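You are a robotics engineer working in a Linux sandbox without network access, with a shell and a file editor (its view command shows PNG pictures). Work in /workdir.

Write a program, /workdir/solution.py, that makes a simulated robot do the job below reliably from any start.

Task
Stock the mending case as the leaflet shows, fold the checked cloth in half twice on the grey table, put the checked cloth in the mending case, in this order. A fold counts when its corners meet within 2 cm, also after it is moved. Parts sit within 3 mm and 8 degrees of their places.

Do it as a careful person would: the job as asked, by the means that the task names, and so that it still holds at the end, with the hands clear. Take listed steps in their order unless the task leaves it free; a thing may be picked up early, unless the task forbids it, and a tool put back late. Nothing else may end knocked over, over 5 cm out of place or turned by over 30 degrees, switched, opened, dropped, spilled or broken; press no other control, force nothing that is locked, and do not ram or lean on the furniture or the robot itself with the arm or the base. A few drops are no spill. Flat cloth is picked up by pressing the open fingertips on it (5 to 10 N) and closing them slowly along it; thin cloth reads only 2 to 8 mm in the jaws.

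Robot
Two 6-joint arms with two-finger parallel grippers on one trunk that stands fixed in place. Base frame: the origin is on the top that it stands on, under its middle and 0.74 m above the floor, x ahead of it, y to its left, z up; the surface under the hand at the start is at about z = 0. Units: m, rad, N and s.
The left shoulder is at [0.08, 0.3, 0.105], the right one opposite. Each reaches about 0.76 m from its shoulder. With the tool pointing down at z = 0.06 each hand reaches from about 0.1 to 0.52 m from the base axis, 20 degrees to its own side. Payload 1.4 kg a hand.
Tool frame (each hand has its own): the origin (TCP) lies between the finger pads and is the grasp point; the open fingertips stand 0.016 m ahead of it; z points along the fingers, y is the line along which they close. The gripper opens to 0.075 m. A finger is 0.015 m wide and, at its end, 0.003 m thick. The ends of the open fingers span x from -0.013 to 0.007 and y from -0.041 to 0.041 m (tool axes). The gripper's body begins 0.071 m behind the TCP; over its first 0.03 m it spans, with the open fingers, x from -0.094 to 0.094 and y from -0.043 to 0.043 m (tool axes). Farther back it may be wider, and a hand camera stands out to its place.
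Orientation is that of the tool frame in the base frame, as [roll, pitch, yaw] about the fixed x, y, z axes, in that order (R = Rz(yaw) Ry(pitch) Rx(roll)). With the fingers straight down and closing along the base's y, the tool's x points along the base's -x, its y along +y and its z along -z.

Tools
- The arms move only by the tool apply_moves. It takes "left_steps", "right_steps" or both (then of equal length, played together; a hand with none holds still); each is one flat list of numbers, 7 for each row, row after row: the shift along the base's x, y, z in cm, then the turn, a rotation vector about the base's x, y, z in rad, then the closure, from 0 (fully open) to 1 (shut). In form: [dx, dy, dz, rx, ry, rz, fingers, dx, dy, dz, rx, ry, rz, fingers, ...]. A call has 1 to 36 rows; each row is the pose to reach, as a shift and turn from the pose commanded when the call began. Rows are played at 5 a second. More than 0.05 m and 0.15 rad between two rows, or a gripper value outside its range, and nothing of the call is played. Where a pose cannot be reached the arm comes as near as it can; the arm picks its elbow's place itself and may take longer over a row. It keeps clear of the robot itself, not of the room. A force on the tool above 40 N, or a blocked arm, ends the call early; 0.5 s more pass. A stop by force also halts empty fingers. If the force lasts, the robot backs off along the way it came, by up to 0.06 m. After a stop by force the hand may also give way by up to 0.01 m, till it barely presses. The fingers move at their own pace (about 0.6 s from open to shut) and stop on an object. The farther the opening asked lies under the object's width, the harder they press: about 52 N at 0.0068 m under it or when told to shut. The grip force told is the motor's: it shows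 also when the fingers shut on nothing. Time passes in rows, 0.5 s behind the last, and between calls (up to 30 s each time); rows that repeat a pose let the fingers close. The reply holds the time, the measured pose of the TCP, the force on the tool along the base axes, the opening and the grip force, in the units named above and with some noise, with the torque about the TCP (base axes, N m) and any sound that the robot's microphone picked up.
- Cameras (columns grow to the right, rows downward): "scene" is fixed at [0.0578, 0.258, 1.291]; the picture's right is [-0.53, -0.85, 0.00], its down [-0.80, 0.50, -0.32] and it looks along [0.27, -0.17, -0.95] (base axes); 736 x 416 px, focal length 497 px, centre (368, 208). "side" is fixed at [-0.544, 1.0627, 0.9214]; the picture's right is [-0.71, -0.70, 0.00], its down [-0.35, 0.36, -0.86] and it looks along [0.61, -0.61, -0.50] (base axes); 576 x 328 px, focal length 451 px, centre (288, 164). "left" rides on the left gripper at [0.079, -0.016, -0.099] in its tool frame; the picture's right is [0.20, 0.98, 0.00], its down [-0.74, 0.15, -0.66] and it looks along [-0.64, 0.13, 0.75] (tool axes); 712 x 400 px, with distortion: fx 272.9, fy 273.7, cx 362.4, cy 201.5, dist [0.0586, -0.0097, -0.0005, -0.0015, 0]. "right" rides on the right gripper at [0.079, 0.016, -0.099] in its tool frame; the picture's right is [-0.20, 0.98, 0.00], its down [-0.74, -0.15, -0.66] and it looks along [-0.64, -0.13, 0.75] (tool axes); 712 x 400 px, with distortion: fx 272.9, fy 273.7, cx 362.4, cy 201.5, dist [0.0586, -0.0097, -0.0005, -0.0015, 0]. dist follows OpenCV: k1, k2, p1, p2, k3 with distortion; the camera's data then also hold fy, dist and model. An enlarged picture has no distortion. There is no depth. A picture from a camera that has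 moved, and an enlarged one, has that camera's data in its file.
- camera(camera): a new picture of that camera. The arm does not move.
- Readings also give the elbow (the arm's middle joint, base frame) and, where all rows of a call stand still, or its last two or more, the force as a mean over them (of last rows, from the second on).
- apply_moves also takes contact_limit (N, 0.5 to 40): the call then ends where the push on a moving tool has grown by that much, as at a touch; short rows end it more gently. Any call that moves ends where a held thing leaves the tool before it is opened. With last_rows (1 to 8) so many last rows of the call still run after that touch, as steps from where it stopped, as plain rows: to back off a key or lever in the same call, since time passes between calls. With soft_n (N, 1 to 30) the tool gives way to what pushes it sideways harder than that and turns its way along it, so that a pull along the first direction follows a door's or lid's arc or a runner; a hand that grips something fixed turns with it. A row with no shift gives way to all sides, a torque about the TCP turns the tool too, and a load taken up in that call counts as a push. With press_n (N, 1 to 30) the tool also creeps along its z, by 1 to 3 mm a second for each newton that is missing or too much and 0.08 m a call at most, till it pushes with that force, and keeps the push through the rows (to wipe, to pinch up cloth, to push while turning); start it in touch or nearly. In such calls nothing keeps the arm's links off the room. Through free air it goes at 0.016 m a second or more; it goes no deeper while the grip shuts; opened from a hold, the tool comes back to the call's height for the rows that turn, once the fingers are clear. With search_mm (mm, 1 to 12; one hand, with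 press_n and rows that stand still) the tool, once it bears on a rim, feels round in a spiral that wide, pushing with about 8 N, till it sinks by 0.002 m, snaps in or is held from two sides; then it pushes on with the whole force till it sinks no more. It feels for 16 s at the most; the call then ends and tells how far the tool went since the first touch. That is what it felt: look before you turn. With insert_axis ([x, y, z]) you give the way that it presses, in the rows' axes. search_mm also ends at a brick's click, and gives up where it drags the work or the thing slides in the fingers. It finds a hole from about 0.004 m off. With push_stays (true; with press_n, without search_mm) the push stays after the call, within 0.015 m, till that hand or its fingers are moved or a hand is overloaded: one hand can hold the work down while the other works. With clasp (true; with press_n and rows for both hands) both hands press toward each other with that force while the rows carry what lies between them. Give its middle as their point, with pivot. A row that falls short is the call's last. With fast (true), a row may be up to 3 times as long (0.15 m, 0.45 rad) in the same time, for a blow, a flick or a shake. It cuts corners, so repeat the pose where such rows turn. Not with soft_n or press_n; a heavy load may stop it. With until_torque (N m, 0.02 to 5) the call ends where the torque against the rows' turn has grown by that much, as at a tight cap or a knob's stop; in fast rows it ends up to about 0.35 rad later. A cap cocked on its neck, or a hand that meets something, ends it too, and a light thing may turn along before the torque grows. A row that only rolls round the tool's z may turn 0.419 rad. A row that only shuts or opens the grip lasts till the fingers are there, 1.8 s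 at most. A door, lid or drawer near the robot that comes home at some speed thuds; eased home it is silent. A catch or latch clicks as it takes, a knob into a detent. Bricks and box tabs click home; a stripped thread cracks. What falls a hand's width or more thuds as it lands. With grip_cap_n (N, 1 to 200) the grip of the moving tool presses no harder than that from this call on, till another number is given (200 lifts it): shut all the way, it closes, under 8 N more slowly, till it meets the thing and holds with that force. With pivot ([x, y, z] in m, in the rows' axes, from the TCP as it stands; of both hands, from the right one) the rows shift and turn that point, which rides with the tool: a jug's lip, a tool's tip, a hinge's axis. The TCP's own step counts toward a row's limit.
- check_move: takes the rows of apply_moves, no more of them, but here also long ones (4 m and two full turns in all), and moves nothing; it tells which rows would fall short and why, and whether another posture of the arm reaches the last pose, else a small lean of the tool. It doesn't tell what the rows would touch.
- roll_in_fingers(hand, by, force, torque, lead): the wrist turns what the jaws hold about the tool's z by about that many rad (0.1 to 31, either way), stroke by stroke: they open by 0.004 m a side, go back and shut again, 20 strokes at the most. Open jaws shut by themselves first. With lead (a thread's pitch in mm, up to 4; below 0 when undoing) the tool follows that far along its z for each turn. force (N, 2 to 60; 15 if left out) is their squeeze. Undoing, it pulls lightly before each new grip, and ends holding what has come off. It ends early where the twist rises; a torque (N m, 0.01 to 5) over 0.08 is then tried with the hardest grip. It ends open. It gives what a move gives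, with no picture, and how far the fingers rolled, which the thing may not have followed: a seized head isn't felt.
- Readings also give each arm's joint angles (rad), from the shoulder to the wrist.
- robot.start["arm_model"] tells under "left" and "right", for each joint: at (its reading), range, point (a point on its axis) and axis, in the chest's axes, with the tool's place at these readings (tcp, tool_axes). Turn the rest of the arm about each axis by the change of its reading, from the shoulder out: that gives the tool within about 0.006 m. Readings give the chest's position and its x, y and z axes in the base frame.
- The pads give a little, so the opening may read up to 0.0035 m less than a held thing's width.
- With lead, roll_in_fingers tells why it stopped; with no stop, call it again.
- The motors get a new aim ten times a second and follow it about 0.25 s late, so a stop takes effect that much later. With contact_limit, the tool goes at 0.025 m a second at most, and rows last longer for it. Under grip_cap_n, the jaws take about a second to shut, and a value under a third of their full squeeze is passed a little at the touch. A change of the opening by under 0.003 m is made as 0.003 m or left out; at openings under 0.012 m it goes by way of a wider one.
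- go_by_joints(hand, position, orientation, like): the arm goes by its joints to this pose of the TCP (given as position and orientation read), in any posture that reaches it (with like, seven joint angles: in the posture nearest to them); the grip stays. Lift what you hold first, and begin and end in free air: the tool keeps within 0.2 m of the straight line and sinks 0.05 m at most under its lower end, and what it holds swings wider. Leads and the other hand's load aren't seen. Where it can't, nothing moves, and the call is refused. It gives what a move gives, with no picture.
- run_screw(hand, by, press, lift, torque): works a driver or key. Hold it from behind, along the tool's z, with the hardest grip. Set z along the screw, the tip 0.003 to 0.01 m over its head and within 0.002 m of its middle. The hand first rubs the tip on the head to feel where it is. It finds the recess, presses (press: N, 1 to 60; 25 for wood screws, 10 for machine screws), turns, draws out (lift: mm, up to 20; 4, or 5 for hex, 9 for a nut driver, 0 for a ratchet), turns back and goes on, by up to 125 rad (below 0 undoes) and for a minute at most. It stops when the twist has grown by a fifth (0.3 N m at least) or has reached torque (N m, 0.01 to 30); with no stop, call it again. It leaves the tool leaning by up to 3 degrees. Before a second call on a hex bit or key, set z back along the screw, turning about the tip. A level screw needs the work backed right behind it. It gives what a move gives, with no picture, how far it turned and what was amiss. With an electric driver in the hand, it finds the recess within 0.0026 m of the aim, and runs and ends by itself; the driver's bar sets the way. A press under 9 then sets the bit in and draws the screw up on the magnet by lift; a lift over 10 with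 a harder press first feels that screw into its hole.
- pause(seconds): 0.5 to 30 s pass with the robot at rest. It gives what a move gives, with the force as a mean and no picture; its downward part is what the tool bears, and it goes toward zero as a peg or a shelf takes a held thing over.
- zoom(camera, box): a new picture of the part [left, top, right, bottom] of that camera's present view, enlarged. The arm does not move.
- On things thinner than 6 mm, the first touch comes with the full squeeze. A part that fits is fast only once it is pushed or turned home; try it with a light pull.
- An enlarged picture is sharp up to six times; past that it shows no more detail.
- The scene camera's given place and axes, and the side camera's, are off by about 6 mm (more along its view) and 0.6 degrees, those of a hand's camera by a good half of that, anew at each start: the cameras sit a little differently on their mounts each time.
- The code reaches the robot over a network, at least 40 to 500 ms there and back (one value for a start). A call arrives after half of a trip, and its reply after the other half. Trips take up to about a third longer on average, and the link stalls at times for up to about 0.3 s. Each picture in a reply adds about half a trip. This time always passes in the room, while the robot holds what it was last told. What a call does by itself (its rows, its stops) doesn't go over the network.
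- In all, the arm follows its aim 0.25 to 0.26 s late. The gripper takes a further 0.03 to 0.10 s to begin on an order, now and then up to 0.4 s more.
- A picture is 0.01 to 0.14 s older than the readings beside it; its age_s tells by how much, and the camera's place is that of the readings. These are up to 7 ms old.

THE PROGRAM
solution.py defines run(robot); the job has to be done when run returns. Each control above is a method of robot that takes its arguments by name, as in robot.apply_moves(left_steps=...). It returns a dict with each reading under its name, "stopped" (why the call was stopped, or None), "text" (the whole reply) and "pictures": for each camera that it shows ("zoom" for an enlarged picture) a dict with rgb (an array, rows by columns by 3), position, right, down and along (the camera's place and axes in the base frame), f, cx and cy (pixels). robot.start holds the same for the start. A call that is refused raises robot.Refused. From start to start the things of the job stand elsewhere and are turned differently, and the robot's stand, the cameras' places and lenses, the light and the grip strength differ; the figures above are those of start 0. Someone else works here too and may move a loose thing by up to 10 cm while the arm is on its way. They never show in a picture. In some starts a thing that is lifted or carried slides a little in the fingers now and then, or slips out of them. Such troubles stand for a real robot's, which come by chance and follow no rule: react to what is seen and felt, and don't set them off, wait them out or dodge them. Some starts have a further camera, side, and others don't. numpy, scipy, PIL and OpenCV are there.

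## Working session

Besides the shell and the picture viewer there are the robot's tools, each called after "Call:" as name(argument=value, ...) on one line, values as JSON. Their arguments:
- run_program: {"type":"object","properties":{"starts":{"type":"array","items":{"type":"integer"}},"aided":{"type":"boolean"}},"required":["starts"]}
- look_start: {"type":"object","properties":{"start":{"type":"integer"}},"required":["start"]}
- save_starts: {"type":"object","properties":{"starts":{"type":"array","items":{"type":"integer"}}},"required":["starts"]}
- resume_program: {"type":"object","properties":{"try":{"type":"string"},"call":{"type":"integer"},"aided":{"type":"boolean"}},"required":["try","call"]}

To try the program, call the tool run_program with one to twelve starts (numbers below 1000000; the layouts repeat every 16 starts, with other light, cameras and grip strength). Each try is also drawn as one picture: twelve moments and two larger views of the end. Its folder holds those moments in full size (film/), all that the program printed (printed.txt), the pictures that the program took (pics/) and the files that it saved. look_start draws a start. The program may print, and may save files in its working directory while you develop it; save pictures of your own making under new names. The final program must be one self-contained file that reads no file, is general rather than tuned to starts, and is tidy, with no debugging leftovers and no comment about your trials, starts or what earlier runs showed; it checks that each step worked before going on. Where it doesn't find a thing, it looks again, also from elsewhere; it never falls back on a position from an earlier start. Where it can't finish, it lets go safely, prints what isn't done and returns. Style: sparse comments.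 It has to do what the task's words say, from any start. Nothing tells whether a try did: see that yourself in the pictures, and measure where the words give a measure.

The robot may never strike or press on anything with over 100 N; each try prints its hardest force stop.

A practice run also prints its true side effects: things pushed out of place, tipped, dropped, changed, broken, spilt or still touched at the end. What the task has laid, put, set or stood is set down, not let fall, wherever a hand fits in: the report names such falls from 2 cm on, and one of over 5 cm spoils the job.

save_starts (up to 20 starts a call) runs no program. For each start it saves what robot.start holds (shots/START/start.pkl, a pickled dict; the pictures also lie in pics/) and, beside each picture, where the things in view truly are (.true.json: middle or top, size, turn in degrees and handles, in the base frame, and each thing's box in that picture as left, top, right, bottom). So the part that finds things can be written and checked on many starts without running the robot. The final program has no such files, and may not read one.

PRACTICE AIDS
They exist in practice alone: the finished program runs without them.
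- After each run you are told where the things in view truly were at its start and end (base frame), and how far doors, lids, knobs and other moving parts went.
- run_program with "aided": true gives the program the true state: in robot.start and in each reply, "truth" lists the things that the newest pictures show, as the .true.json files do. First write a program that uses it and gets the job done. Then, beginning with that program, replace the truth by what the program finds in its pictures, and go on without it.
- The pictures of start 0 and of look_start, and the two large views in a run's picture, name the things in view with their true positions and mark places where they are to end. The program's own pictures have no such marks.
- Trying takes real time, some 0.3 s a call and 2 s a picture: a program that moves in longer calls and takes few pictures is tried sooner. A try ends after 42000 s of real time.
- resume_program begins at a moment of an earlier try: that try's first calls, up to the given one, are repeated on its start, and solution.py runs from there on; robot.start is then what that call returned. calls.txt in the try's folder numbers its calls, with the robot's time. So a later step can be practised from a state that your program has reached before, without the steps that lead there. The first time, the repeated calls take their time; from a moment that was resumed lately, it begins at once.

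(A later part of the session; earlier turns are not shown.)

```bash
cd /workdir; ls runs/004_start1/pics/*.png | xargs -n1 basename | tr '\n' ' '; cat > mont.py <<'E'
import sys,cv2,numpy as np,os
def mont(fs,out,cols=2,w=736,label=True):
    ims=[]
    for f in fs:
        im=cv2.imread(f) if isinstance(f,str) else f
        h=int(w*416/736)
        s=min(w/im.shape[1],h/im.shape[0])
        im=cv2.resize(im,None,fx=s,fy=s,interpolation=cv2.INTER_AREA if s<1 else cv2.INTER_LINEAR)[:h,:w]
        c=np.zeros((h,w,3),np.uint8); c[:im.shape[0],:im.shape[1]]=im
        if label and isinstance(f,str): cv2.putText(c,os.path.basename(f)[:-4],(3,12),0,.45,(0,255,255),1)
        ims.append(c)
    while len(ims)%cols: ims.append(ims[0]*0)
    cv2.imwrite(out,np.vstack([np.hstack(ims[i:i+cols]) for i in range(0,len(ims),cols)]))
if __name__=='__main__':
    mont(sys.argv[4:],sys.argv[1],int(sys.argv[2]),int(sys.argv[3]))
E
fs=($(ls runs/004_start1/pics/*.png)); n=${#fs[@]}; python3 mont.py v/a.png 2 736 ${fs[4]} ${fs[5]} ${fs[9]} ${fs[10]} ${fs[24]} ${fs[25]}; python3 mont.py v/b.png 2 736 ${fs[@]: -7:6}
```

```text
000_left.png 000_right.png 000_scene.png 000_side.png 006_right.png 007_zoom.png 009_right.png 012_right.png 014_right.png 016_right.png 017_zoom.png 019_right.png 022_right.png 024_right.png 026_right.png 027_zoom.png 030_right.png 032_right.png 034_right.png 037_right.png 038_zoom.png 040_right.png 043_right.png 045_right.png 048_right.png 049_zoom.png 051_right.png 054_right.png 056_right.png 059_right.png 060_zoom.png 062_right.png 065_right.png 068_right.png 070_right.png 071_zoom.png 074_right.png 076_right.png 079_right.png 081_right.png 082_zoom.png 084_right.png 087_right.png 089_right.png 091_right.png 092_zoom.png 095_right.png 097_right.png 099_right.png 102_right.png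 103_zoom.png 104_zoom.png 105_zoom.png 107_right.png 108_side.png 109_scene.png 
```

View /workdir/v/a.png

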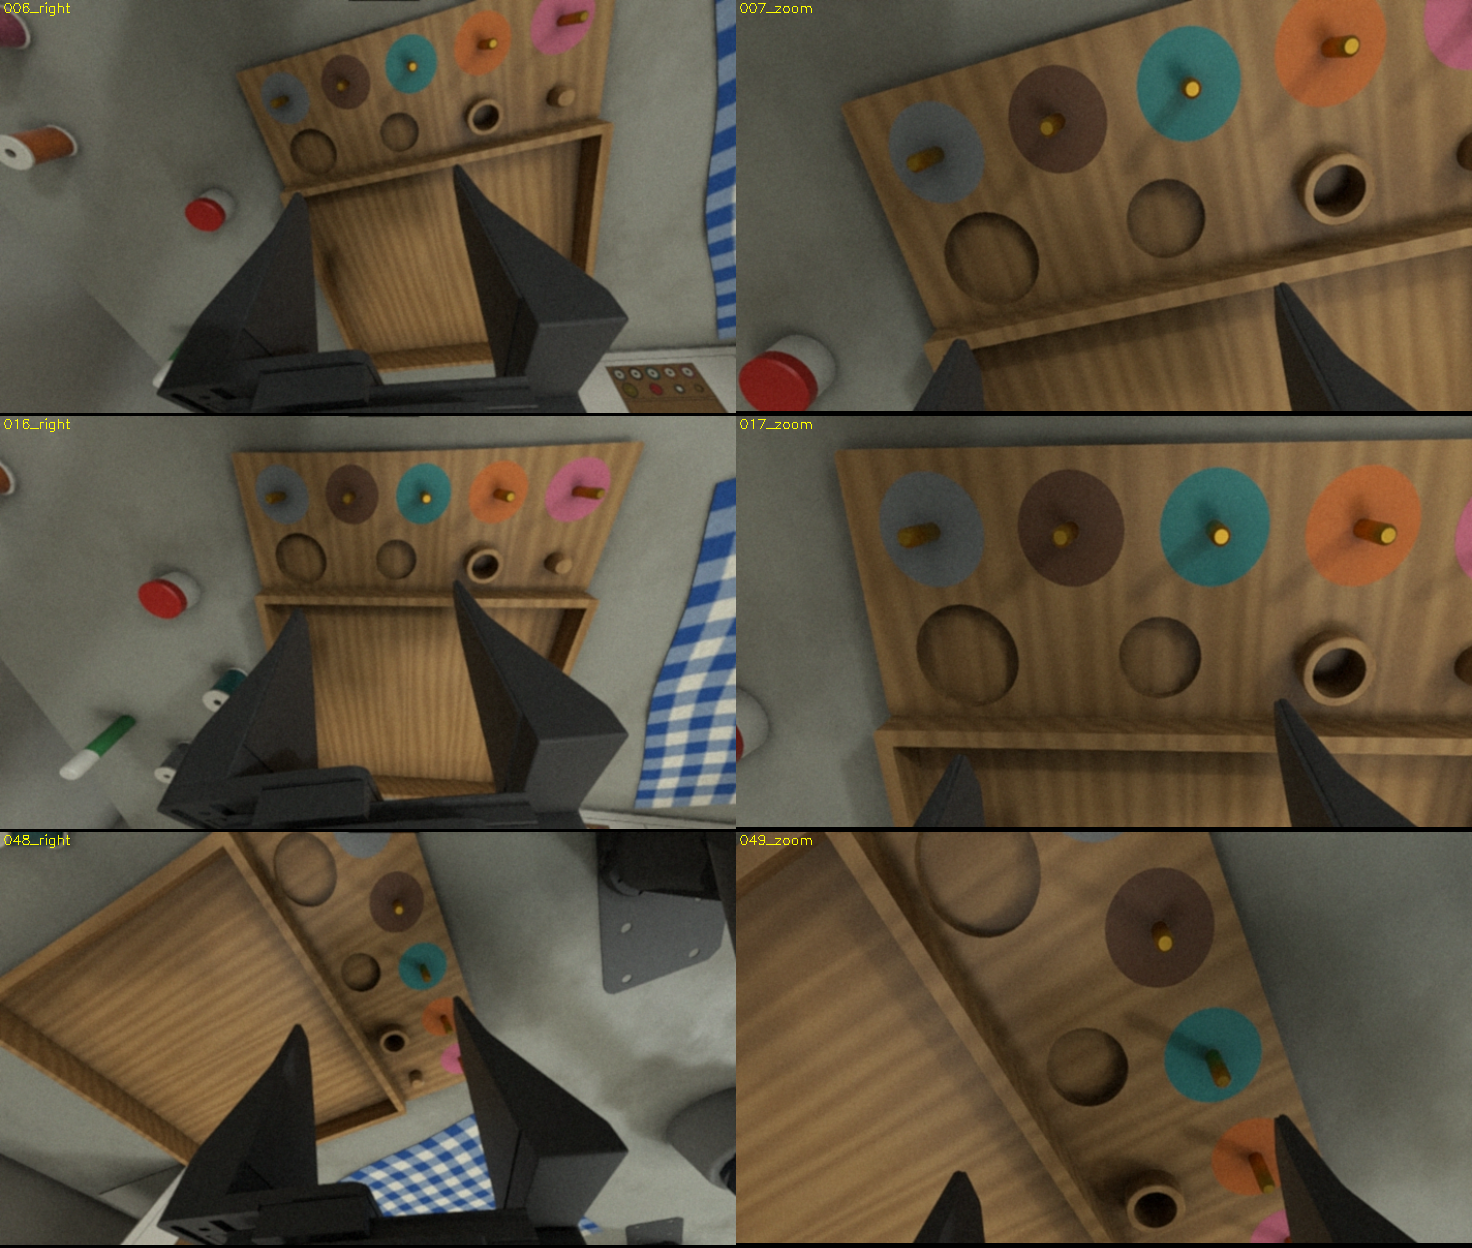

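View /workdir/v/b.png

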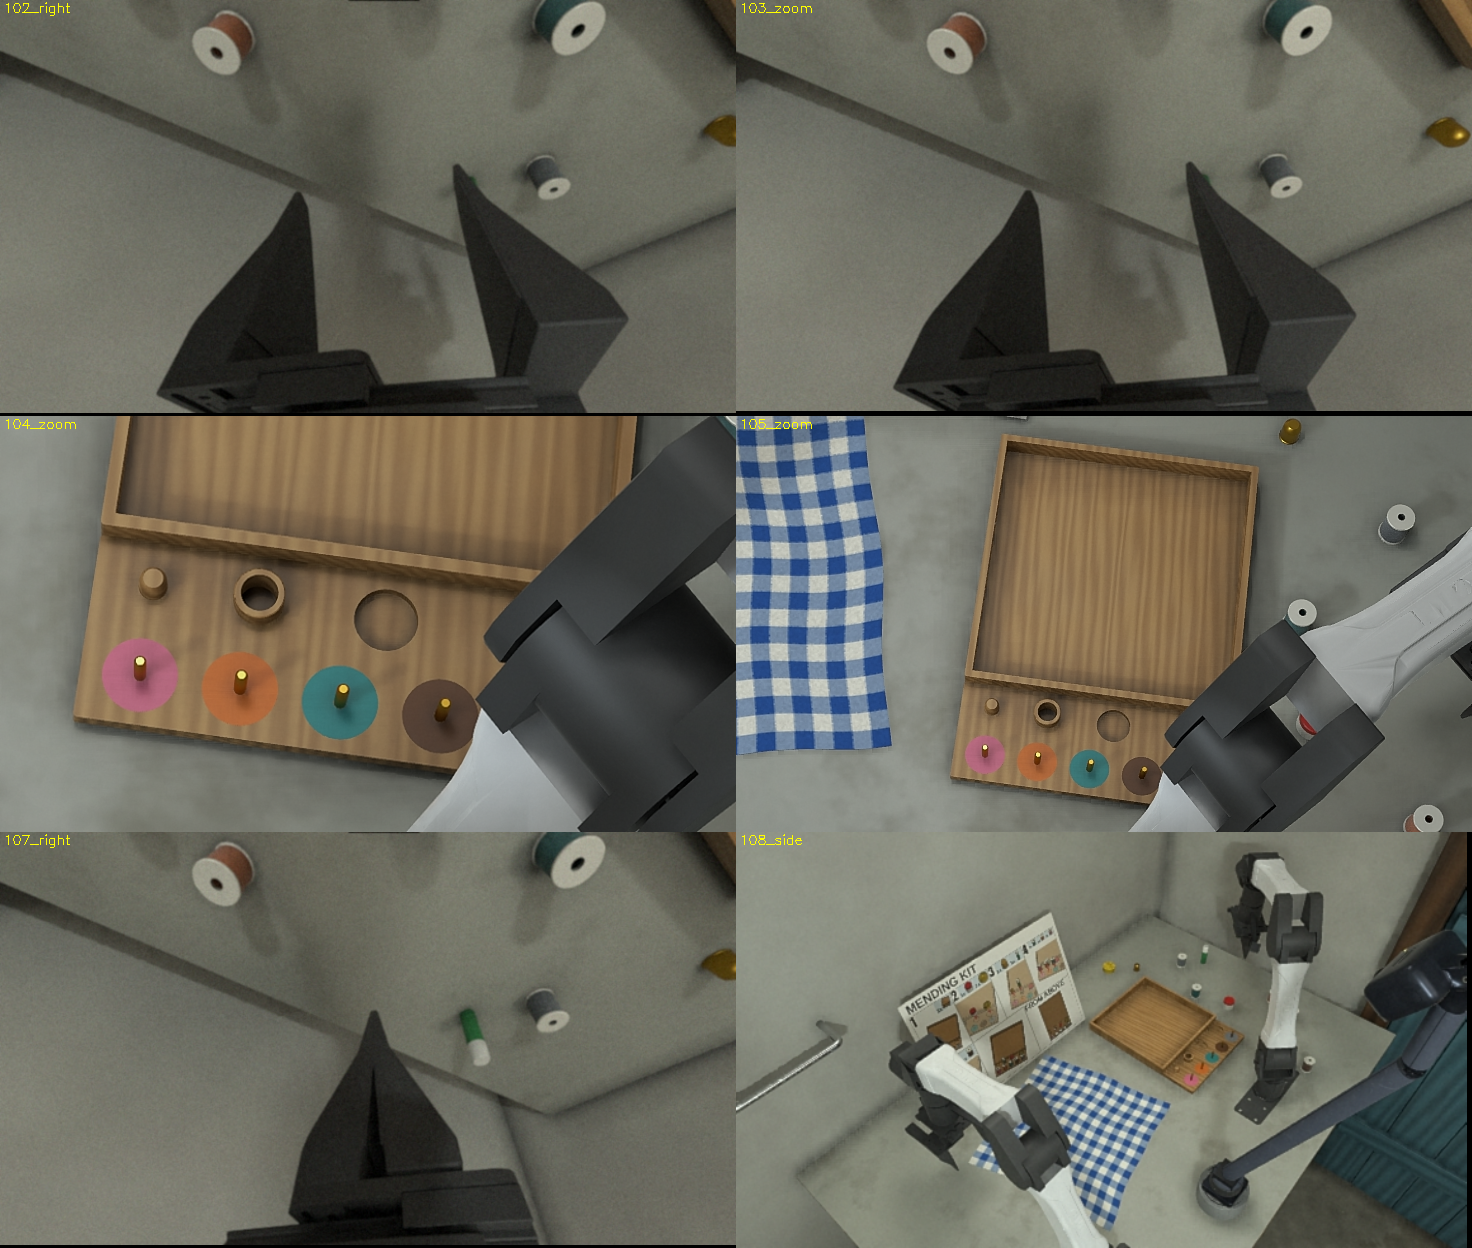

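```bash
cd /workdir; cat runs/004_start1/pics/103_zoom.json; echo; cat runs/004_start1/pics/102_right.json; echo;  cat runs/004_start1/pics/017_zoom.json; echo
cat > ba1.py <<'E'
import sys,glob,pickle,json; sys.path.insert(0,'src')
from kin import *
from scipy.optimize import least_squares
from mont import mont
np.set_printoptions(precision=4,suppress=True,linewidth=200)
def load(d):
    log=pickle.load(open(d+'/log.pkl','rb'))
    fs=[f for f in sorted(glob.glob(d+'/pics/*.png')) if '/000_' not in f]
    out=[];last=None;k=0
    for tag,r,x in log:
        if 'right_position' in r: last=r
        if tag=='start': continue
        for n,p in r['pictures'].items():
            p=dict(p); p['rgb']=cv2.imread(fs[k])[...,::-1].astype(np.float32); p['file']=fs[k]; k+=1; p['r']=last
            p['R']=Ro.from_matrix(np.array([p['right'],p['down'],p['along']]).T).as_matrix(); p['t']=np.array(p['position'])
            p['R0']=p['R'].copy(); p['t0']=p['t'].copy()
            out.append(p)
    return out
def proj(p,P,R=None,t=None):
    R=p['R'] if R is None else R; t=p['t'] if t is None else t
    c=(P-t)@R; z=np.maximum(c[...,2],1e-3); x=c[...,0]/z; y=c[...,1]/z
    if 'dist' in p:
        k1,k2,p1,p2,_=p['dist']; r2=np.minimum(x*x+y*y,4); s=1+k1*r2+k2*r2*r2
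        x,y=x*s+2*p1*x*y+p2*(r2+2*x*x),y*s+p1*(r2+2*y*y)+2*p2*x*y
    return np.stack([p['cx']+p['f']*x-.5,p['cy']+p.get('fy',p['f'])*y-.5],-1)
def samp(im,uv):
    s=uv.shape[:-1]; u=uv.reshape(-1,s[-1],2).astype(np.float32)
    return cv2.remap(im,u[...,0],u[...,1],cv2.INTER_LINEAR,borderMode=cv2.BORDER_REPLICATE).reshape(*s,-1)
def inside(p,uv,m=2):
    h,w=p['rgb'].shape[:2]; return (uv[...,0]>m)&(uv[...,1]>m)&(uv[...,0]<w-1-m)&(uv[...,1]<h-1-m)
if __name__=='__main__':
    V=load('runs/004_start1'); C=np.array([.348,-.292,0])
    p=[v for v in V if '105_' in v['file']][0]
    obj=np.array([[.16,.117,.034],[.16,-.117,.034],[-.074,.117,.034],[-.16,.117,.008]])+C
    img=np.array([[1003-736,435-416],[1259-736,467-416],[966-736,676-416],[951-736,776-416]])
    f=lambda x:np.r_[(proj(p,obj,rot(x[:3])@p['R'],p['t']+x[3:])-img).ravel(),x[:3]/.01,x[3:]/.006]
    s=least_squares(f,np.zeros(6)); print(s.x,s.fun)
    p=[v for v in V if '104_' in v['file']][0]; p['R']=rot(s.x[:3])@p['R']; p['t']=p['t']+s.x[3:]
    def back(u,v,z):
        d=p['R']@[(u+.5-p['cx'])/p['f'],(v-416+.5-p['cy'])/p['f'],1]; return p['t']+d*(z-p['t'][2])/d[2]-C
    for n,u,v,z in [('pink',140,675,.008),('pe',102,675,.008),('or',240,689,.008),('te',340,702,.008),('pt',140,661,.03),('pot',386,620,.008),('pote',354,620,.008),('sock',259,592,.022),('socke',234,592,.022),('socki',241,592,.022),('post',153,579,.02),('poste',142,579,.02)]: print(n,back(u,v,z))
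E
python3 ba1.py
```

```text
{"position": [0.2524, -0.4733, 0.2217], "right": [0.8477, 0.5302, 0.0124], "down": [0.3523, -0.5804, 0.7342], "along": [0.3966, -0.6181, -0.6788], "f": 279.7, "cx": 358.0, "cy": 200.0, "age_s": 0.087}
{"position": [0.2523, -0.4733, 0.2218], "right": [0.8477, 0.5303, 0.0125], "down": [0.3525, -0.5808, 0.7338], "along": [0.3965, -0.6177, -0.6792], "f": 272.9, "cx": 362.4, "cy": 201.5, "fy": 273.7, "dist": [0.0586, -0.0097, -0.0005, -0.0015, 0], "model": "radial", "age_s": 0.097}
{"position": [0.2034, -0.3114, 0.2126], "right": [0.0213, 0.9995, -0.0233], "down": [0.8901, -0.0084, 0.4557], "along": [0.4553, -0.0304, -0.8899], "f": 556.2, "cx": 367.2, "cy": 360.1, "age_s": 0.114}
[-0.0017 -0.0002 -0.0032 -0.005  -0.0013  0.0089] [-0.0068 -0.8293  0.1604  0.2865 -0.4568 -1.2919  0.3238  1.8533 -0.1693 -0.0242 -0.319  -0.8336 -0.2163  1.4812]
pink [-0.1351  0.0914  0.008 ]
pe [-0.1375  0.1084  0.008 ]
or [-0.1352  0.0458  0.008 ]
te [-0.1348  0.0003  0.008 ]
pt [-0.1349  0.0915  0.03  ]
pot [-0.0934 -0.0157  0.008 ]
pote [-0.0955 -0.0013  0.008 ]
sock [-0.0928  0.0432  0.022 ]
socke [-0.0944  0.0544  0.022 ]
socki [-0.094   0.0513  0.022 ]
post [-0.0929  0.0915  0.02  ]
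poste [-0.0936  0.0965  0.02  ]
```

```bash
cd /workdir; cat > ba2.py <<'E'
from ba1 import *
from scipy.sparse import lil_matrix
G=dict(zb=.008,xd=-.135,sd=.0455,rd=.017,xr=-.093,ypot=-.016,rpot=.0147,ytap=-.082,rtap=.019,ysock=.043,rso=.0113,rsi=.0083,zs=.022,ypost=.0915,rpost=.005,zpost=.02,zpeg=.03,rpeg=.002,xw=-.074,xtap=-.093,xf=-.16)
K=list(G)
def model(g):
    P=[];T=[];L=[]
    def circ(n,x,y,z,r,m=40):
        a=np.arange(m)*2*PI/m; P.append(np.c_[x+r*np.cos(a),y+r*np.sin(a),z+0*a]); T.append(np.c_[-np.sin(a),np.cos(a),0*a]); L.extend([n]*m)
    def line(n,a,b,m=30):
        s=np.linspace(.04,.96,m)[:,None]; a=np.array(a);b=np.array(b); P.append(a+(b-a)*s); T.append(np.tile((b-a)/np.linalg.norm(b-a),(m,1))); L.extend([n]*m)
    for i in range(5): circ('d%d'%i,g['xd'],(2-i)*g['sd'],g['zb'],g['rd'])
    for i in range(5): circ('p%d'%i,g['xd'],(2-i)*g['sd'],g['zpeg'],g['rpeg'],12)
    circ('pot',g['xr'],g['ypot'],g['zb'],g['rpot']); circ('tap',g['xtap'],g['ytap'],g['zb'],g['rtap'])
    circ('so',g['xr'],g['ysock'],g['zs'],g['rso'],24); circ('si',g['xr'],g['ysock'],g['zs'],g['rsi'],24); circ('post',g['xr'],g['ypost'],g['zpost'],g['rpost'],16)
    line('f',[g['xf'],-.117,g['zb']],[g['xf'],.117,g['zb']])
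    line('w0',[g['xw'],-.117,.034],[g['xw'],.117,.034]); line('w1',[-.067,-.11,.034],[-.067,.11,.034]); line('wb',[.16,-.117,.034],[.16,.117,.034])
    for s in (1,-1):
        line('s%d'%s,[-.16,s*.117,g['zb']],[-.09,s*.117,g['zb']],12); line('ws%d'%s,[-.074,s*.117,.034],[.16,s*.117,.034])
    return np.vstack(P),np.vstack(T),np.array(L)
def coarse(p,C):
    im=cv2.GaussianBlur(p['rgb'],(0,0),2); ch=im/(im.sum(2,keepdims=True)+10)
    cols=np.array([[150,75,100],[165,88,45],[48,108,100],[78,52,42],[75,78,75]]); cols=cols/(cols.sum(1,keepdims=True)+10)
    a=np.arange(8)*PI/4
    P=np.vstack([np.c_[G['xd']+r*np.cos(a),(2-i)*G['sd']+r*np.sin(a),.008+0*a] for r in (.013,.021) for i in range(5)])+C
    c=np.vstack([np.repeat(cols,8,0),np.tile(np.array([115,82,48])/255,(40,1))])
    best=np.zeros(3)
    for st,n in ((.02,7),(.007,3)):
        W=np.array(np.meshgrid(*[np.arange(-n,n+1)*st]*3)).reshape(3,-1).T+best
        uv=np.array([proj(p,P,p['R0']@r) for r in Ro.from_rotvec(W).as_matrix()])
        e=np.where(inside(p,uv),np.minimum(np.linalg.norm(samp(ch,uv)-c,axis=-1),.08),.05).mean(1)
        best=W[e.argmin()]
    p['R']=p['R0']@rot(best)
def edges(p,C,g,rng_mm,only=None):
    P,T,L=model(g); P=P+C
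    uv=proj(p,P); t=proj(p,P+T*1e-4)-uv; t/=np.linalg.norm(t,axis=1,keepdims=True); n=np.c_[t[:,1],-t[:,0]]
    z=((P-p['t'])@p['R'])[:,2]; rng=np.maximum(2,rng_mm*1e-3*p['f']/np.maximum(z,.05))
    s=np.arange(-20,20.1,.5); U=uv[:,None]+n[:,None]*s[:,None]
    if 'sm' not in p: p['sm']=cv2.GaussianBlur(p['rgb'],(0,0),.7)
    pr=sum(samp(p['sm'],U+t[:,None]*k) for k in (-1,0,1))/3
    gr=np.linalg.norm(pr[:,2:]-pr[:,:-2],axis=-1); s=s[1:-1]
    j=np.clip((gr*(abs(s)<=rng[:,None])).argmax(1),8,len(s)-9); i=np.arange(len(P))
    a,b,c=gr[i,j-1],gr[i,j],gr[i,j+1]
    good=(b>=a)&(b>=c)&(b>5)&inside(p,uv,6)&(z>.03)
    for k in (-6,8):
        q=pr[i,j+k]; good&=~((q.max(1)<55)&(q.max(1)-q.min(1)<10))
    d=s[j]+.25*(a-c)/(a-2*b+c-1e-6)
    cam=p['t']-C
    if cam[0]<-.16: good&=L!='f'
    for k in (1,-1):
        if cam[1]*k>.117: good&=(L!='s%d'%k)
    if only: good&=np.array([l.startswith(only) for l in L])
    return i[good],(uv+n*d[:,None])[good],n[good]
def fitpose(p,C,g,e,w=1):
    P=model(g)[0][e[0]]+C
    f=lambda x:np.r_[((proj(p,P,rot(x[:3])@p['R'],p['t']+x[3:])-e[1])*e[2]).sum(1),w*(p['t']+x[3:]-p['t0'])/.02]
    s=least_squares(f,np.zeros(6),loss='cauchy',f_scale=w); p['R']=rot(s.x[:3])@p['R']; p['t']=p['t']+s.x[3:]
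    return np.median(abs(s.fun))
def draw(p,C,g):
    im=np.ascontiguousarray(p['rgb'][...,::-1].astype(np.uint8)); uv=proj(p,model(g)[0]+C)
    for u,v in uv[inside(p,uv)]: im[int(round(v)),int(round(u))]=(0,255,0)
    return im
if __name__=='__main__':
    V=load('runs/004_start1')[:45]; C=np.array([.348,-.292,0]); g=dict(G)
    for p in V:
        coarse(p,C)
        for r,only,w in ((4,('d',),3),(3,('d','f','s1','s-1','pot','tap'),2),(4,('d','f','s1','s-1','pot','tap','ws'),2),(2,None,1),(1.5,None,.5)):
            fitpose(p,C,g,edges(p,C,g,r,only),w)
    for it in range(5):
        E=[edges(p,C,g,[3,2,1.5,1,1][it]) for p in V]
        for _ in range(6):
            H=np.eye(len(K))*1e4; b=np.zeros(len(K)); keep=[]
            M0=model(g)[0]+C; Ms=[model({**g,k:g[k]+1e-5})[0]+C for k in K]
            for p,e in zip(V,E):
                f=lambda M,x=np.zeros(6):((proj(p,M[e[0]],rot(x[:3])@p['R'],p['t']+x[3:])-e[1])*e[2]).sum(1)
                r=f(M0); w=1/(1+(r/.5)**2); p['res']=np.median(abs(r))
                A=np.array([f(M)-r for M in Ms]).T/1e-5; B=np.array([f(M0,x)-r for x in np.eye(6)*1e-5]).T/1e-5
                Hi=np.linalg.inv(B.T*w@B); AB=A.T*w@B
                H+=A.T*w@A-AB@Hi@AB.T; b+=A.T*w@r-AB@Hi@(B.T*w@r); keep.append((Hi,AB,B.T*w@r))
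            dg=-np.linalg.solve(H,b)
            for k,d in zip(K,dg): g[k]+=d
            for p,(Hi,AB,br) in zip(V,keep):
                x=-Hi@(br+AB.T@dg); p['R']=rot(x[:3])@p['R']; p['t']=p['t']+x[3:]
    print({k:round(float(v)*1000,2) for k,v in g.items()})
    for p,e in zip(V,E): print(p['file'][-13:],len(e[0]),round(p['res'],2),np.round((p['t']-p['t0'])*1000,1),np.round(np.degrees(rotvec(p['R']@p['R0'].T)),2))
    mont([draw(V[i],C,g) for i in (1,6,11,21)],'v/a.png')
    pickle.dump(([{k:v for k,v in p.items() if k not in('rgb','sm')} for p in V],g),open('v/ba.pkl','wb'))
E
time python3 ba2.py
```

```text
{'zb': 18.39, 'xd': -135.95, 'sd': 45.03, 'rd': 16.96, 'xr': -94.59, 'ypot': -16.01, 'rpot': 14.35, 'ytap': -84.06, 'rtap': 18.35, 'ysock': 42.01, 'rso': 11.29, 'rsi': 8.12, 'zs': 31.26, 'ypost': 89.86, 'rpost': 4.57, 'zpost': 31.29, 'zpeg': 41.15, 'rpeg': 1.85, 'xw': -73.22, 'xtap': -94.8, 'xf': -158.99}
006_right.png 508 0.19 [-7.6  2.2  2.4] [-2.41 -1.49  0.67]
/007_zoom.png 390 0.18 [-7.9  2.2  2.4] [-2.4  -1.57  0.64]
009_right.png 516 0.19 [-8.8  1.9 -0. ] [-1.92 -2.67  0.02]
012_right.png 488 0.19 [-9.6  3.8 -1. ] [-1.95 -2.88  0.39]
014_right.png 517 0.21 [-9.6  1.  -0. ] [-2.08 -3.23  0.22]
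016_right.png 512 0.18 [-8.3  1.9  3.1] [-2.41 -1.95  0.53]
/017_zoom.png 414 0.21 [-7.8  1.5  3.2] [-2.38 -1.81  0.6 ]
019_right.png 530 0.18 [-8.   0.9  1.4] [-2.31 -2.44  0.37]
022_right.png 479 0.22 [-9.6  3.3 -1.2] [-1.92 -3.09  0.27]
024_right.png 520 0.2 [-9.2  2.3  1.8] [-2.45 -1.73  0.35]
026_right.png 498 0.19 [-9.1  0.7  3.1] [-2.5  -1.9   0.57]
/027_zoom.png 398 0.21 [-7.9  0.5  3.2] [-2.42 -1.56  0.56]
030_right.png 474 0.21 [-7.9  2.2  1.8] [-2.02 -1.93  0.7 ]
032_right.png 508 0.21 [-9.3  1.7  0.6] [-2.16 -2.48 -0.38]
034_right.png 499 0.2 [-8.3  3.2  0.7] [-2.4  -1.74  0.42]
037_right.png 462 0.19 [-7.5 -0.2  4.6] [-2.2  -2.15  0.11]
/038_zoom.png 366 0.18 [-7.9 -0.8  4.2] [-2.02 -2.28  0.13]
040_right.png 428 0.2 [-4.1  5.9 -0.5] [-2.41 -1.27 -0.09]
043_right.png 409 0.19 [-5.7  4.2 -1.2] [-1.76 -2.32 -0.55]
045_right.png 416 0.21 [-8.8  3.1  0.8] [-1.89 -1.84  0.33]
048_right.png 430 0.17 [-2.  -2.7  8.3] [-2.19 -2.17 -0.03]
/049_zoom.png 306 0.21 [-3.7 -2.7  7.8] [-2.16 -2.7  -0.02]
051_right.png 505 0.19 [-7.6  4.1 -0.5] [-2.35 -1.98  0.57]
054_right.png 446 0.19 [-6.9  4.1  0.7] [-2.04 -1.33  0.2 ]
056_right.png 327 0.22 [-3.3 -2.9  6.6] [-1.92 -2.43 -1.18]
059_right.png 456 0.17 [-9.  -0.9  3.8] [-2.13 -2.32  0.58]
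/060_zoom.png 397 0.21 [-7.7 -1.1  3.9] [-2.11 -1.85  0.53]
062_right.png 323 0.17 [-4.3  6.2  0.1] [-2.2  -0.75  0.12]
065_right.png 349 0.19 [-1.4 -1.4  8.3] [-1.63 -2.68 -0.11]
068_right.png 388 0.18 [-9.6  4.3  0. ] [-1.87 -1.06  0.35]
070_right.png 362 0.2 [-2.9 -1.9  7. ] [-1.98 -2.28  0.  ]
/071_zoom.png 325 0.25 [-5.3 -1.5  6.3] [-2.14 -2.89  0.18]
074_right.png 522 0.19 [-5.5  7.3  0.2] [-2.45 -0.81  0.34]
076_right.png 462 0.19 [-5.2  5.5 -0.3] [-2.16 -1.32 -0.18]
079_right.png 450 0.19 [-3.7 -1.2  6.1] [-1.91 -2.43  0.05]
081_right.png 421 0.19 [-0.5 -0.8  9.2] [-1.95 -2.65  0.41]
/082_zoom.png 310 0.21 [-3.3 -0.8  9.3] [-1.95 -3.37  0.34]
084_right.png 338 0.19 [-2.5 -1.3  6. ] [-1.89 -2.7   0.22]
087_right.png 519 0.2 [-8.6  3.  -1.7] [-1.77 -2.9   0.19]
089_right.png 387 0.2 [-4.5  6.2 -0.5] [-2.16 -1.71  0.19]
091_right.png 455 0.2 [-3.7  6.6 -0.2] [-2.29 -0.65 -0.22]
/092_zoom.png 401 0.2 [-4.8  5.9 -0.2] [-2.12 -0.93 -0.19]
095_right.png 513 0.27 [-2.6  5.9 -1. ] [-1.65 -2.91  0.17]
097_right.png 282 0.19 [-6.8  3.9 -0.1] [-1.94 -1.75  0.  ]
099_right.png 510 0.23 [-6.3  4.3 -3.3] [-1.72 -3.35 -0.25]
real	0m10.133s
user	0m9.874s
sys	0m0.540s
```

View /workdir/v/a.png

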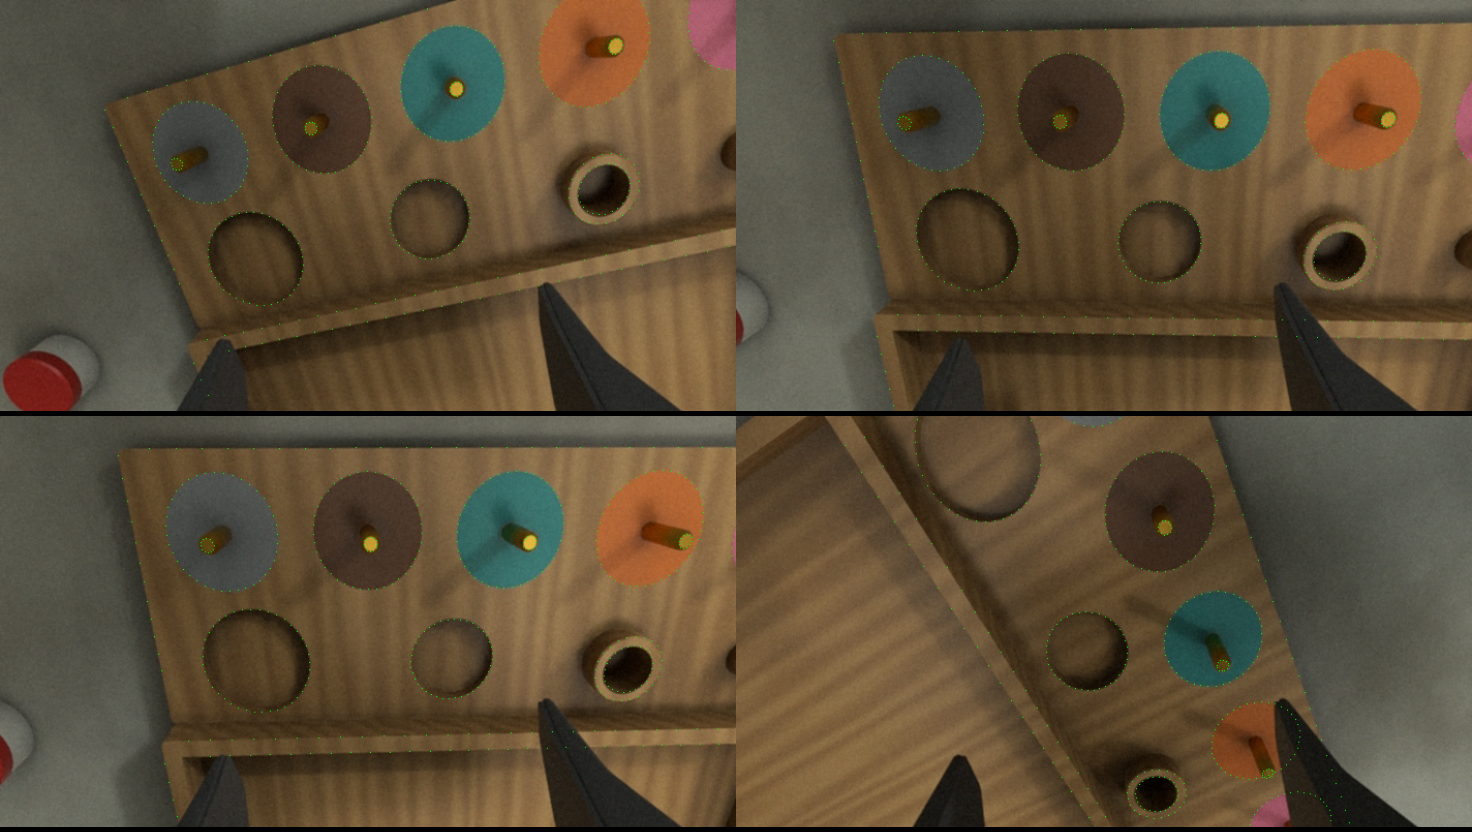

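```bash
cd /workdir; python3 - <<'E'
s=open('ba2.py').read()
s=s.replace(s[s.index("G=dict("):s.index("K=list")],"G=dict(zb=.011,zd=.011,xd=-.136,sd=.045,rd=.017,xr=-.0946,ypot=-.016,rpot=.0144,ytap=-.084,rtap=.0184,ysock=.042,rso=.0113,rsi=.0081,zs=.024,ypost=.09,rpost=.0046,zpost=.024,zpeg=.034,rpeg=.0019,xw=-.074,xtap=-.0946,xf=-.159,zw=.026,xw1=-.068,xb=.16,yw=.117,yb=.117,xs=-.0946,xp=-.0946,xpeg=-.136)\n")
s=s.replace("K=list(G)","K=[k for k in G if k not in ('sd','zpeg','xd')]")
s=s.replace("(2-i)*g['sd'],g['zb'],g['rd']","(2-i)*g['sd'],g['zd'],g['rd']").replace("circ('p%d'%i,g['xd']","circ('p%d'%i,g['xpeg']")
s=s.replace("circ('so',g['xr']","circ('so',g['xs']").replace("circ('si',g['xr']","circ('si',g['xs']").replace("circ('post',g['xr']","circ('post',g['xp']")
a=s.index("    line('f'"); b=s.index("    return np.vstack(P)")
s=s[:a]+"""    line('f',[g['xf'],-.117,g['zb']],[g['xf'],.117,g['zb']]); zw=g['zw']
    line('w0',[g['xw'],-.117,zw],[g['xw'],.117,zw]); line('w1',[g['xw1'],-.11,zw],[g['xw1'],.11,zw]); line('wb',[g['xb'],-.117,zw],[g['xb'],.117,zw])
    for s in (1,-1):
        line('s%d'%s,[-.16,s*g['yb'],g['zb']],[-.09,s*g['yb'],g['zb']],12); line('ws%d'%s,[-.074,s*g['yw'],zw],[.16,s*g['yw'],zw])
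"""+s[b:]
s=s.replace("good&=(L!='s%d'%k)","good&=(L!='s%d'%k)&(L!='ws%d'%k)").replace(",.008+0*a",",.011+0*a")
s=s.replace("for p,e in zip(V,E): print","for p,e in list(zip(V,E))[:23]: print")
open('ba2.py','w').write(s)
E
python3 ba2.py
```

```text
{'zb': 11.01, 'zd': 11.21, 'xd': -136.0, 'sd': 45.0, 'rd': 16.95, 'xr': -94.97, 'ypot': -16.02, 'rpot': 14.32, 'ytap': -83.99, 'rtap': 18.32, 'ysock': 42.06, 'rso': 11.27, 'rsi': 8.21, 'zs': 22.96, 'ypost': 90.09, 'rpost': 4.57, 'zpost': 22.95, 'zpeg': 34.0, 'rpeg': 1.84, 'xw': -73.11, 'xtap': -94.95, 'xf': -159.05, 'zw': 26.11, 'xw1': -66.91, 'xb': 155.07, 'yw': 116.97, 'yb': 116.99, 'xs': -94.05, 'xp': -94.03, 'xpeg': -135.96}
006_right.png 516 0.14 [-7.5  2.2 -5. ] [-2.42 -1.45  0.62]
/007_zoom.png 390 0.14 [-6.9  2.1 -4.9] [-2.36 -1.28  0.62]
009_right.png 516 0.16 [-6.8  2.1 -6.7] [-1.96 -2.06  0.02]
012_right.png 490 0.15 [-7.1  3.8 -7.6] [-1.94 -2.19  0.4 ]
014_right.png 521 0.18 [-7.3  1.3 -6.8] [-2.16 -2.57  0.24]
016_right.png 513 0.14 [-7.2  1.7 -4.1] [-2.37 -1.6   0.51]
/017_zoom.png 416 0.15 [-6.7  1.4 -4.1] [-2.36 -1.47  0.6 ]
019_right.png 539 0.16 [-7.3  0.6 -5.7] [-2.24 -2.24  0.37]
022_right.png 480 0.18 [-7.2  3.6 -8.1] [-1.97 -2.4   0.25]
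024_right.png 519 0.15 [-7.4  2.1 -5.1] [-2.39 -1.2   0.33]
026_right.png 516 0.13 [-6.9  0.7 -4. ] [-2.48 -1.24  0.55]
/027_zoom.png 397 0.12 [-6.6  0.6 -4.1] [-2.43 -1.18  0.56]
030_right.png 475 0.16 [-7.7  1.8 -5.6] [-1.93 -1.88  0.65]
032_right.png 505 0.17 [-7.   1.9 -6.1] [-2.21 -1.84 -0.39]
034_right.png 500 0.15 [-7.4  2.9 -6.5] [-2.34 -1.52  0.41]
037_right.png 460 0.16 [-6.6 -0.4 -2.7] [-2.15 -1.87  0.1 ]
/038_zoom.png 366 0.15 [-6.3 -0.6 -2.9] [-2.08 -1.83  0.11]
040_right.png 433 0.15 [-4.2  5.7 -7.7] [-2.35 -1.3  -0.08]
043_right.png 413 0.15 [-2.8  4.8 -7.6] [-1.85 -1.56 -0.62]
045_right.png 422 0.16 [-7.2  3.7 -6.3] [-2.03 -1.32  0.23]
048_right.png 425 0.15 [-2.3 -2.5  0.7] [-2.21 -2.25 -0.04]
/049_zoom.png 304 0.14 [-1.9 -2.5  0.5] [-2.21 -2.15 -0.03]
051_right.png 516 0.16 [-7.2  4.1 -7.8] [-2.34 -1.87  0.57]
```

```bash
cd /workdir; cat > ba3.py <<'E'
from ba1 import *
V,g=pickle.load(open('v/ba.pkl','rb'))
V=[v for v in V if 'zoom' not in v['file']]
for v in V:
    r=v['r']; v['p']=np.array(r['right_position']); v['Rt']=Ro.from_euler('xyz',r['right_orientation']).as_matrix()
    v['q']=canon('right',r['right_joint angles'])
tc=np.array([v['Rt'].T@(v['t0']-v['p']) for v in V]); Rc=Ro.from_matrix([v['Rt'].T@v['R0'] for v in V])
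print(tc.mean(0),tc.std(0),Rc.mean().as_rotvec(),(Rc*Rc.mean().inv()).as_rotvec().std(0)); tc=tc.mean(0); Rc=Rc.mean().as_matrix(); print(Rc)
for v in V:
    R=v['R0']@Rc.T; v['qc']=ik('right',v['t0']-R@tc,R); v['pc']=v['t0']-R@tc
print('q-qc',np.std([v['q']-v['qc'] for v in V],0),np.std([v['p']-v['pc'] for v in V],0))
for i,v in enumerate(V): v['s']=np.sign(v['qc']-V[i-1]['qc'])*(i>0)
def grav(q):
    a=q[1];b=a+q[2];c=b+q[3]
    t4=-np.sin(c)*(.4+.6*np.cos(q[4])); t3=np.cos(b-.24); t2=np.sin(a)
    return np.array([0,t2+.6*t3+.2*t4,t3+.3*t4,t4,np.sin(q[4])*np.cos(c),0])
def res(x,mode):
    out=[]
    for v in V:
        q=v['qc']+x[:6]+(x[15:21]*grav(v['qc']) if mode&1 else 0)+(x[21:27]*v['s'] if mode&2 else 0)+(x[27:33]*np.tanh((grav(v['qc'])-x[33:39])/.03) if mode&4 else 0)
        p,R=fk('right',q); t=p+R@(tc+x[6:9]); R=R@rot(x[9:12])@Rc
        C=np.array([.348,-.292,0]); W=rz(x[14]); t=W@(t-C)+C+[x[12],x[13],0]; R=W@R
        P=v['t']+v['R']@[0,0,.15]
        out.append(np.r_[(t+R@[0,0,.15]-P)/.0003,rotvec(R@v['R'].T)/.002])
    return np.r_[np.ravel(out),x[:6]/.04,x[6:9]/.003,x[9:12]/.006,x[12:15]/[.001,.001,.003],x[15:33]/.03,x[33:]/.1]
for mode in (0,1,2,3,4,5,7):
    s=least_squares(res,np.zeros(39),args=(mode,)); r=s.fun[:6*len(V)].reshape(-1,6)
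    print(mode,'rms mm',r[:,:3].std(0)*.3,'deg',r[:,3:].std(0)*.115)
    if mode in(0,5,7): print(s.x[:15]); print(s.x[15:].reshape(-1,6))
x=s.x
import matplotlib
E
python3 ba3.py
```

```text
[ 0.078   0.0169 -0.0997] [0.0001 0.0002 0.0002] [-0.5154 -0.632   1.6906] [0.0008 0.0011 0.0009]
[[-0.2033 -0.7385 -0.6429]
 [ 0.9791 -0.1539 -0.1328]
 [-0.0009 -0.6565  0.7543]]
q-qc [0.0008 0.001  0.001  0.0007 0.0008 0.0007] [0.0001 0.0002 0.0001]
0 rms mm [0.9517 0.6094 0.416 ] deg [0.2799 0.4051 0.2235]
[ 0.0162 -0.0126  0.0279 -0.0403  0.0407  0.0134  0.005  -0.0009 -0.0024  0.0003  0.0016  0.0011 -0.0014  0.0013 -0.0033]
[[0. 0. 0. 0. 0. 0.]
 [0. 0. 0. 0. 0. 0.]
 [0. 0. 0. 0. 0. 0.]
 [0. 0. 0. 0. 0. 0.]]
1 rms mm [0.7787 0.5724 0.2906] deg [0.2663 0.4049 0.2255]
2 rms mm [0.889  0.3792 0.3452] deg [0.2741 0.412  0.1052]
3 rms mm [0.7267 0.341  0.2862] deg [0.24   0.4155 0.1056]
4 rms mm [0.7874 0.5838 0.3231] deg [0.2593 0.3976 0.2257]
5 rms mm [0.7774 0.5708 0.3033] deg [0.2609 0.3928 0.2256]
[ 0.0156 -0.0179  0.0428 -0.0447  0.041   0.0126  0.0049 -0.0008 -0.0042 -0.0005  0.003   0.001  -0.0008  0.0014 -0.0035]
[[ 0.     -0.0026 -0.0312  0.0304  0.0116  0.    ]
 [-0.      0.      0.     -0.     -0.      0.    ]
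 [-0.      0.0034  0.0241 -0.0009  0.0005 -0.    ]
 [ 0.      0.146   0.      0.0343 -0.0133  0.    ]]
7 rms mm [0.7262 0.3457 0.3144] deg [0.2356 0.4058 0.1061]
[ 0.0152 -0.0118  0.0235 -0.042   0.041   0.0123  0.005  -0.0009 -0.0031 -0.0005  0.0027  0.001  -0.0024  0.0013 -0.0035]
[[ 0.     -0.0027 -0.0093  0.0216  0.0195 -0.    ]
 [-0.003  -0.0002 -0.0001 -0.0007 -0.002  -0.0011]
 [ 0.      0.0032  0.0132 -0.0006  0.0005 -0.    ]
 [ 0.      0.0587 -0.      0.0371  0.0415  0.    ]]Traceback (most recent call last):
  File "/workdir/ba3.py", line 31, in <module>
    import matplotlib
ModuleNotFoundError: No module named 'matplotlib'
```

```bash
cd /workdir; sed -i '$d' ba3.py; cat > ba4.py <<'E'
import io,contextlib
with contextlib.redirect_stdout(io.StringIO()):
    from ba3 import *
s=least_squares(res,np.zeros(39),args=(2,),loss='soft_l1'); r=s.fun[:6*len(V)].reshape(-1,6)
print(s.x[:15],s.x[21:27])
np.set_printoptions(precision=2)
for v,e in sorted(zip(V,r),key=lambda a:a[0]['qc'][1:4].sum()):
    q=v['qc']; print(v['file'][-13:-10],q,round(q[1:4].sum(),2),v['s'].astype(int),e[:3]*.3,e[3:]*.115)
T=[]
for i in range(36):
    d=pickle.load(open(f'shots/{i}/start.pkl','rb')); R=Ro.from_euler('xyz',d['right_orientation']).as_matrix(); p=d['pictures']['right']
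    T.append(np.r_[1000*R.T@(p['position']-d['right_position']),np.degrees(rotvec(R.T@np.array([p['right'],p['down'],p['along']]).T@Rc.T))])
print(np.mean(T,0),np.std(T,0))
E
python3 ba4.py
```

```text
[ 0.014  -0.0099  0.0154 -0.0321  0.0408  0.0111  0.005  -0.001   0.0001  0.0003  0.0018  0.0009 -0.0025  0.0019 -0.0035] [-0.0033 -0.0002  0.0003 -0.0011 -0.0015 -0.0012]
056 [ 0.36 -0.7   0.81 -0.41 -0.11 -1.1 ] -0.29 [ 1 -1  1 -1 -1 -1] [ 1.38 -0.15  0.27] [0.31 0.19 0.19]
043 [ 0.04 -0.6   0.53 -0.12  0.11  1.15] -0.2 [ 1 -1 -1  1  1 -1] [ 1.7   0.07 -0.2 ] [-0.04 -0.16 -0.16]
091 [-0.28 -0.49  0.55 -0.17 -0.14  1.06] -0.11 [-1 -1  1  1 -1 -1] [ 1.16 -0.12 -0.65] [-0.35 -0.07 -0.05]
097 [-0.1  -0.26  0.58 -0.35  0.25  0.71] -0.03 [-1 -1  1 -1  1 -1] [ 0.56  0.34 -0.  ] [-0.28 -0.07 -0.01]
099 [ 0.5  -0.28  0.48 -0.2   0.23  1.1 ] -0.0 [ 1 -1 -1  1 -1  1] [0.74 0.4  0.4 ] [0.53 0.17 0.06]
068 [-0.51 -0.32  0.43 -0.11 -0.21  0.63] 0.0 [-1 -1 -1  1 -1  1] [ 0.74 -0.09 -0.47] [-0.66  0.14 -0.02]
076 [-0.02 -0.27  0.43 -0.15  0.    0.93] 0.01 [ 1 -1  1 -1  1  1] [ 0.62 -0.28 -0.47] [-0.09  0.02  0.  ]
087 [ 0.39 -0.22  0.42 -0.19  0.15  0.52] 0.02 [-1 -1  1 -1  1  1] [ 0.   -0.12  0.06] [ 0.31  0.08 -0.02]
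062 [-0.33 -0.22  0.39 -0.14 -0.03  0.92] 0.03 [-1 -1  1  1  1  1] [-1.4   0.01  0.27] [-0.16 -0.81  0.17]
089 [ 0.05 -0.24  0.45 -0.18  0.17  1.12] 0.03 [-1 -1  1  1  1  1] [ 0.49 -0.08 -0.65] [ 0.01 -0.02  0.01]
040 [-0.06 -0.27  0.55 -0.24  0.    1.17] 0.04 [-1 -1  1 -1 -1  1] [-0.02  1.05 -0.51] [-0.08  0.04  0.32]
054 [-0.05 -0.16  0.47 -0.26  0.08  0.53] 0.05 [-1 -1  1 -1  1  1] [ 0.2 -0.  -0.4] [-0.27 -0.06  0.06]
074 [-0.25 -0.25  0.42 -0.11 -0.23  0.9 ] 0.07 [-1 -1  1  1 -1  1] [-2.09 -0.22 -0.82] [-0.19 -0.93 -0.07]
065 [ 0.66 -0.26  0.55 -0.22  0.09 -0.97] 0.07 [ 1 -1  1 -1  1 -1] [2.92 1.23 0.04] [0.33 1.55 0.08]
032 [ 0.22 -0.1   0.4  -0.22  0.01  0.21] 0.08 [ 1 -1  1 -1 -1 -1] [ 0.58  0.1  -0.46] [ 0.1  -0.02  0.2 ]
009 [ 0.33 -0.08  0.41 -0.24  0.07  0.32] 0.09 [ 1 -1  1 -1  1  1] [ 0.18 -0.3  -0.13] [ 0.26  0.01 -0.06]
045 [-0.07 -0.1   0.48 -0.29  0.14  0.41] 0.1 [-1  1 -1 -1  1 -1] [ 0.47 -0.05 -0.03] [-0.34 -0.05 -0.02]
048 [ 0.25 -0.18  0.55 -0.25  0.05 -1.06] 0.12 [ 1 -1  1  1 -1 -1] [ 0.11  0.09 -0.1 ] [ 0.1   0.07 -0.03]
084 [ 0.54 -0.09  0.35 -0.15 -0.   -0.69] 0.12 [ 1  1 -1  1 -1  1] [-0.73  0.12  0.5 ] [ 0.38 -0.76 -0.16]
012 [ 0.21 -0.08  0.32 -0.12  0.09  0.55] 0.13 [-1  1 -1  1  1  1] [-0.04 -0.06 -0.06] [0.07 0.15 0.02]
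081 [ 0.43 -0.21  0.55 -0.21  0.09 -1.18] 0.13 [-1 -1  1  1 -1 -1] [-0.91  0.26  0.21] [ 0.31 -0.76 -0.  ]
024 [-0.1  -0.03  0.38 -0.21  0.01 -0.05] 0.14 [-1 -1  1 -1 -1 -1] [ 0.02 -0.11  0.07] [-0.25  0.1   0.01]
034 [-0.08 -0.04  0.3  -0.12 -0.    0.2 ] 0.15 [-1  1 -1  1 -1 -1] [-0.03  0.04  0.03] [-0.27  0.18 -0.05]
059 [-0.11 -0.02  0.37 -0.18 -0.03 -0.57] 0.17 [-1  1 -1  1  1  1] [ 0.49 -0.2  -0.15] [-0.39  0.36 -0.05]
095 [ 0.44 -0.12  0.44 -0.15  0.22  1.64] 0.17 [ 1  1 -1  1  1  1] [-0.63  0.39  0.49] [ 0.43  0.34 -0.02]
051 [ 0.1   0.01  0.31 -0.13  0.01  0.52] 0.18 [-1  1 -1  1 -1  1] [-0.5   0.19  0.32] [0.06 0.08 0.01]
079 [ 0.45 -0.06  0.46 -0.21  0.12 -0.6 ] 0.19 [ 1  1  1 -1  1 -1] [-0.24  0.35  0.19] [ 0.26  0.11 -0.  ]
022 [ 0.39  0.07  0.28 -0.15  0.07  0.57] 0.2 [ 1 -1  1 -1  1  1] [-0.51 -0.68  0.48] [ 0.38  0.24 -0.03]
070 [ 0.35 -0.02  0.34 -0.12 -0.07 -0.84] 0.2 [ 1  1 -1 -1  1 -1] [-1.48 -0.01 -0.06] [ 0.12 -0.69  0.14]
037 [ 0.09  0.04  0.39 -0.22  0.12 -0.37] 0.21 [ 1  1  1 -1  1 -1] [-0.27 -0.07 -0.13] [-0.12  0.19  0.01]
026 [-0.15  0.08  0.34 -0.2  -0.06 -0.36] 0.22 [-1  1 -1  1 -1 -1] [0.04 0.01 0.37] [-0.29  0.13 -0.01]
014 [ 0.35  0.08  0.28 -0.13  0.07  0.2 ] 0.23 [ 1  1 -1 -1 -1 -1] [-0.41 -0.    0.71] [ 0.3   0.32 -0.04]
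019 [ 0.24  0.11  0.26 -0.13 -0.04 -0.  ] 0.23 [ 1 -1 -1  1 -1  1] [0.05 0.   0.38] [ 0.14  0.21 -0.03]
016 [-0.02  0.11  0.32 -0.19  0.02 -0.2 ] 0.24 [-1  1  1 -1 -1 -1] [-0.57 -0.4   0.27] [-0.22  0.25  0.09]
006 [-0.1   0.13  0.25 -0.12 -0.01 -0.05] 0.25 [0 0 0 0 0 0] [-0.65 -0.42  0.23] [-0.17  0.26 -0.13]
030 [ 0.03  0.19  0.29 -0.18  0.09  0.31] 0.3 [ 1  1 -1  1  1  1] [-0.64 -0.04 -0.02] [-0.34  0.21 -0.22]
[ 77.93  16.98 -99.7    0.03   0.    -0.03] [0.2  0.14 0.17 0.07 0.06 0.05]
```

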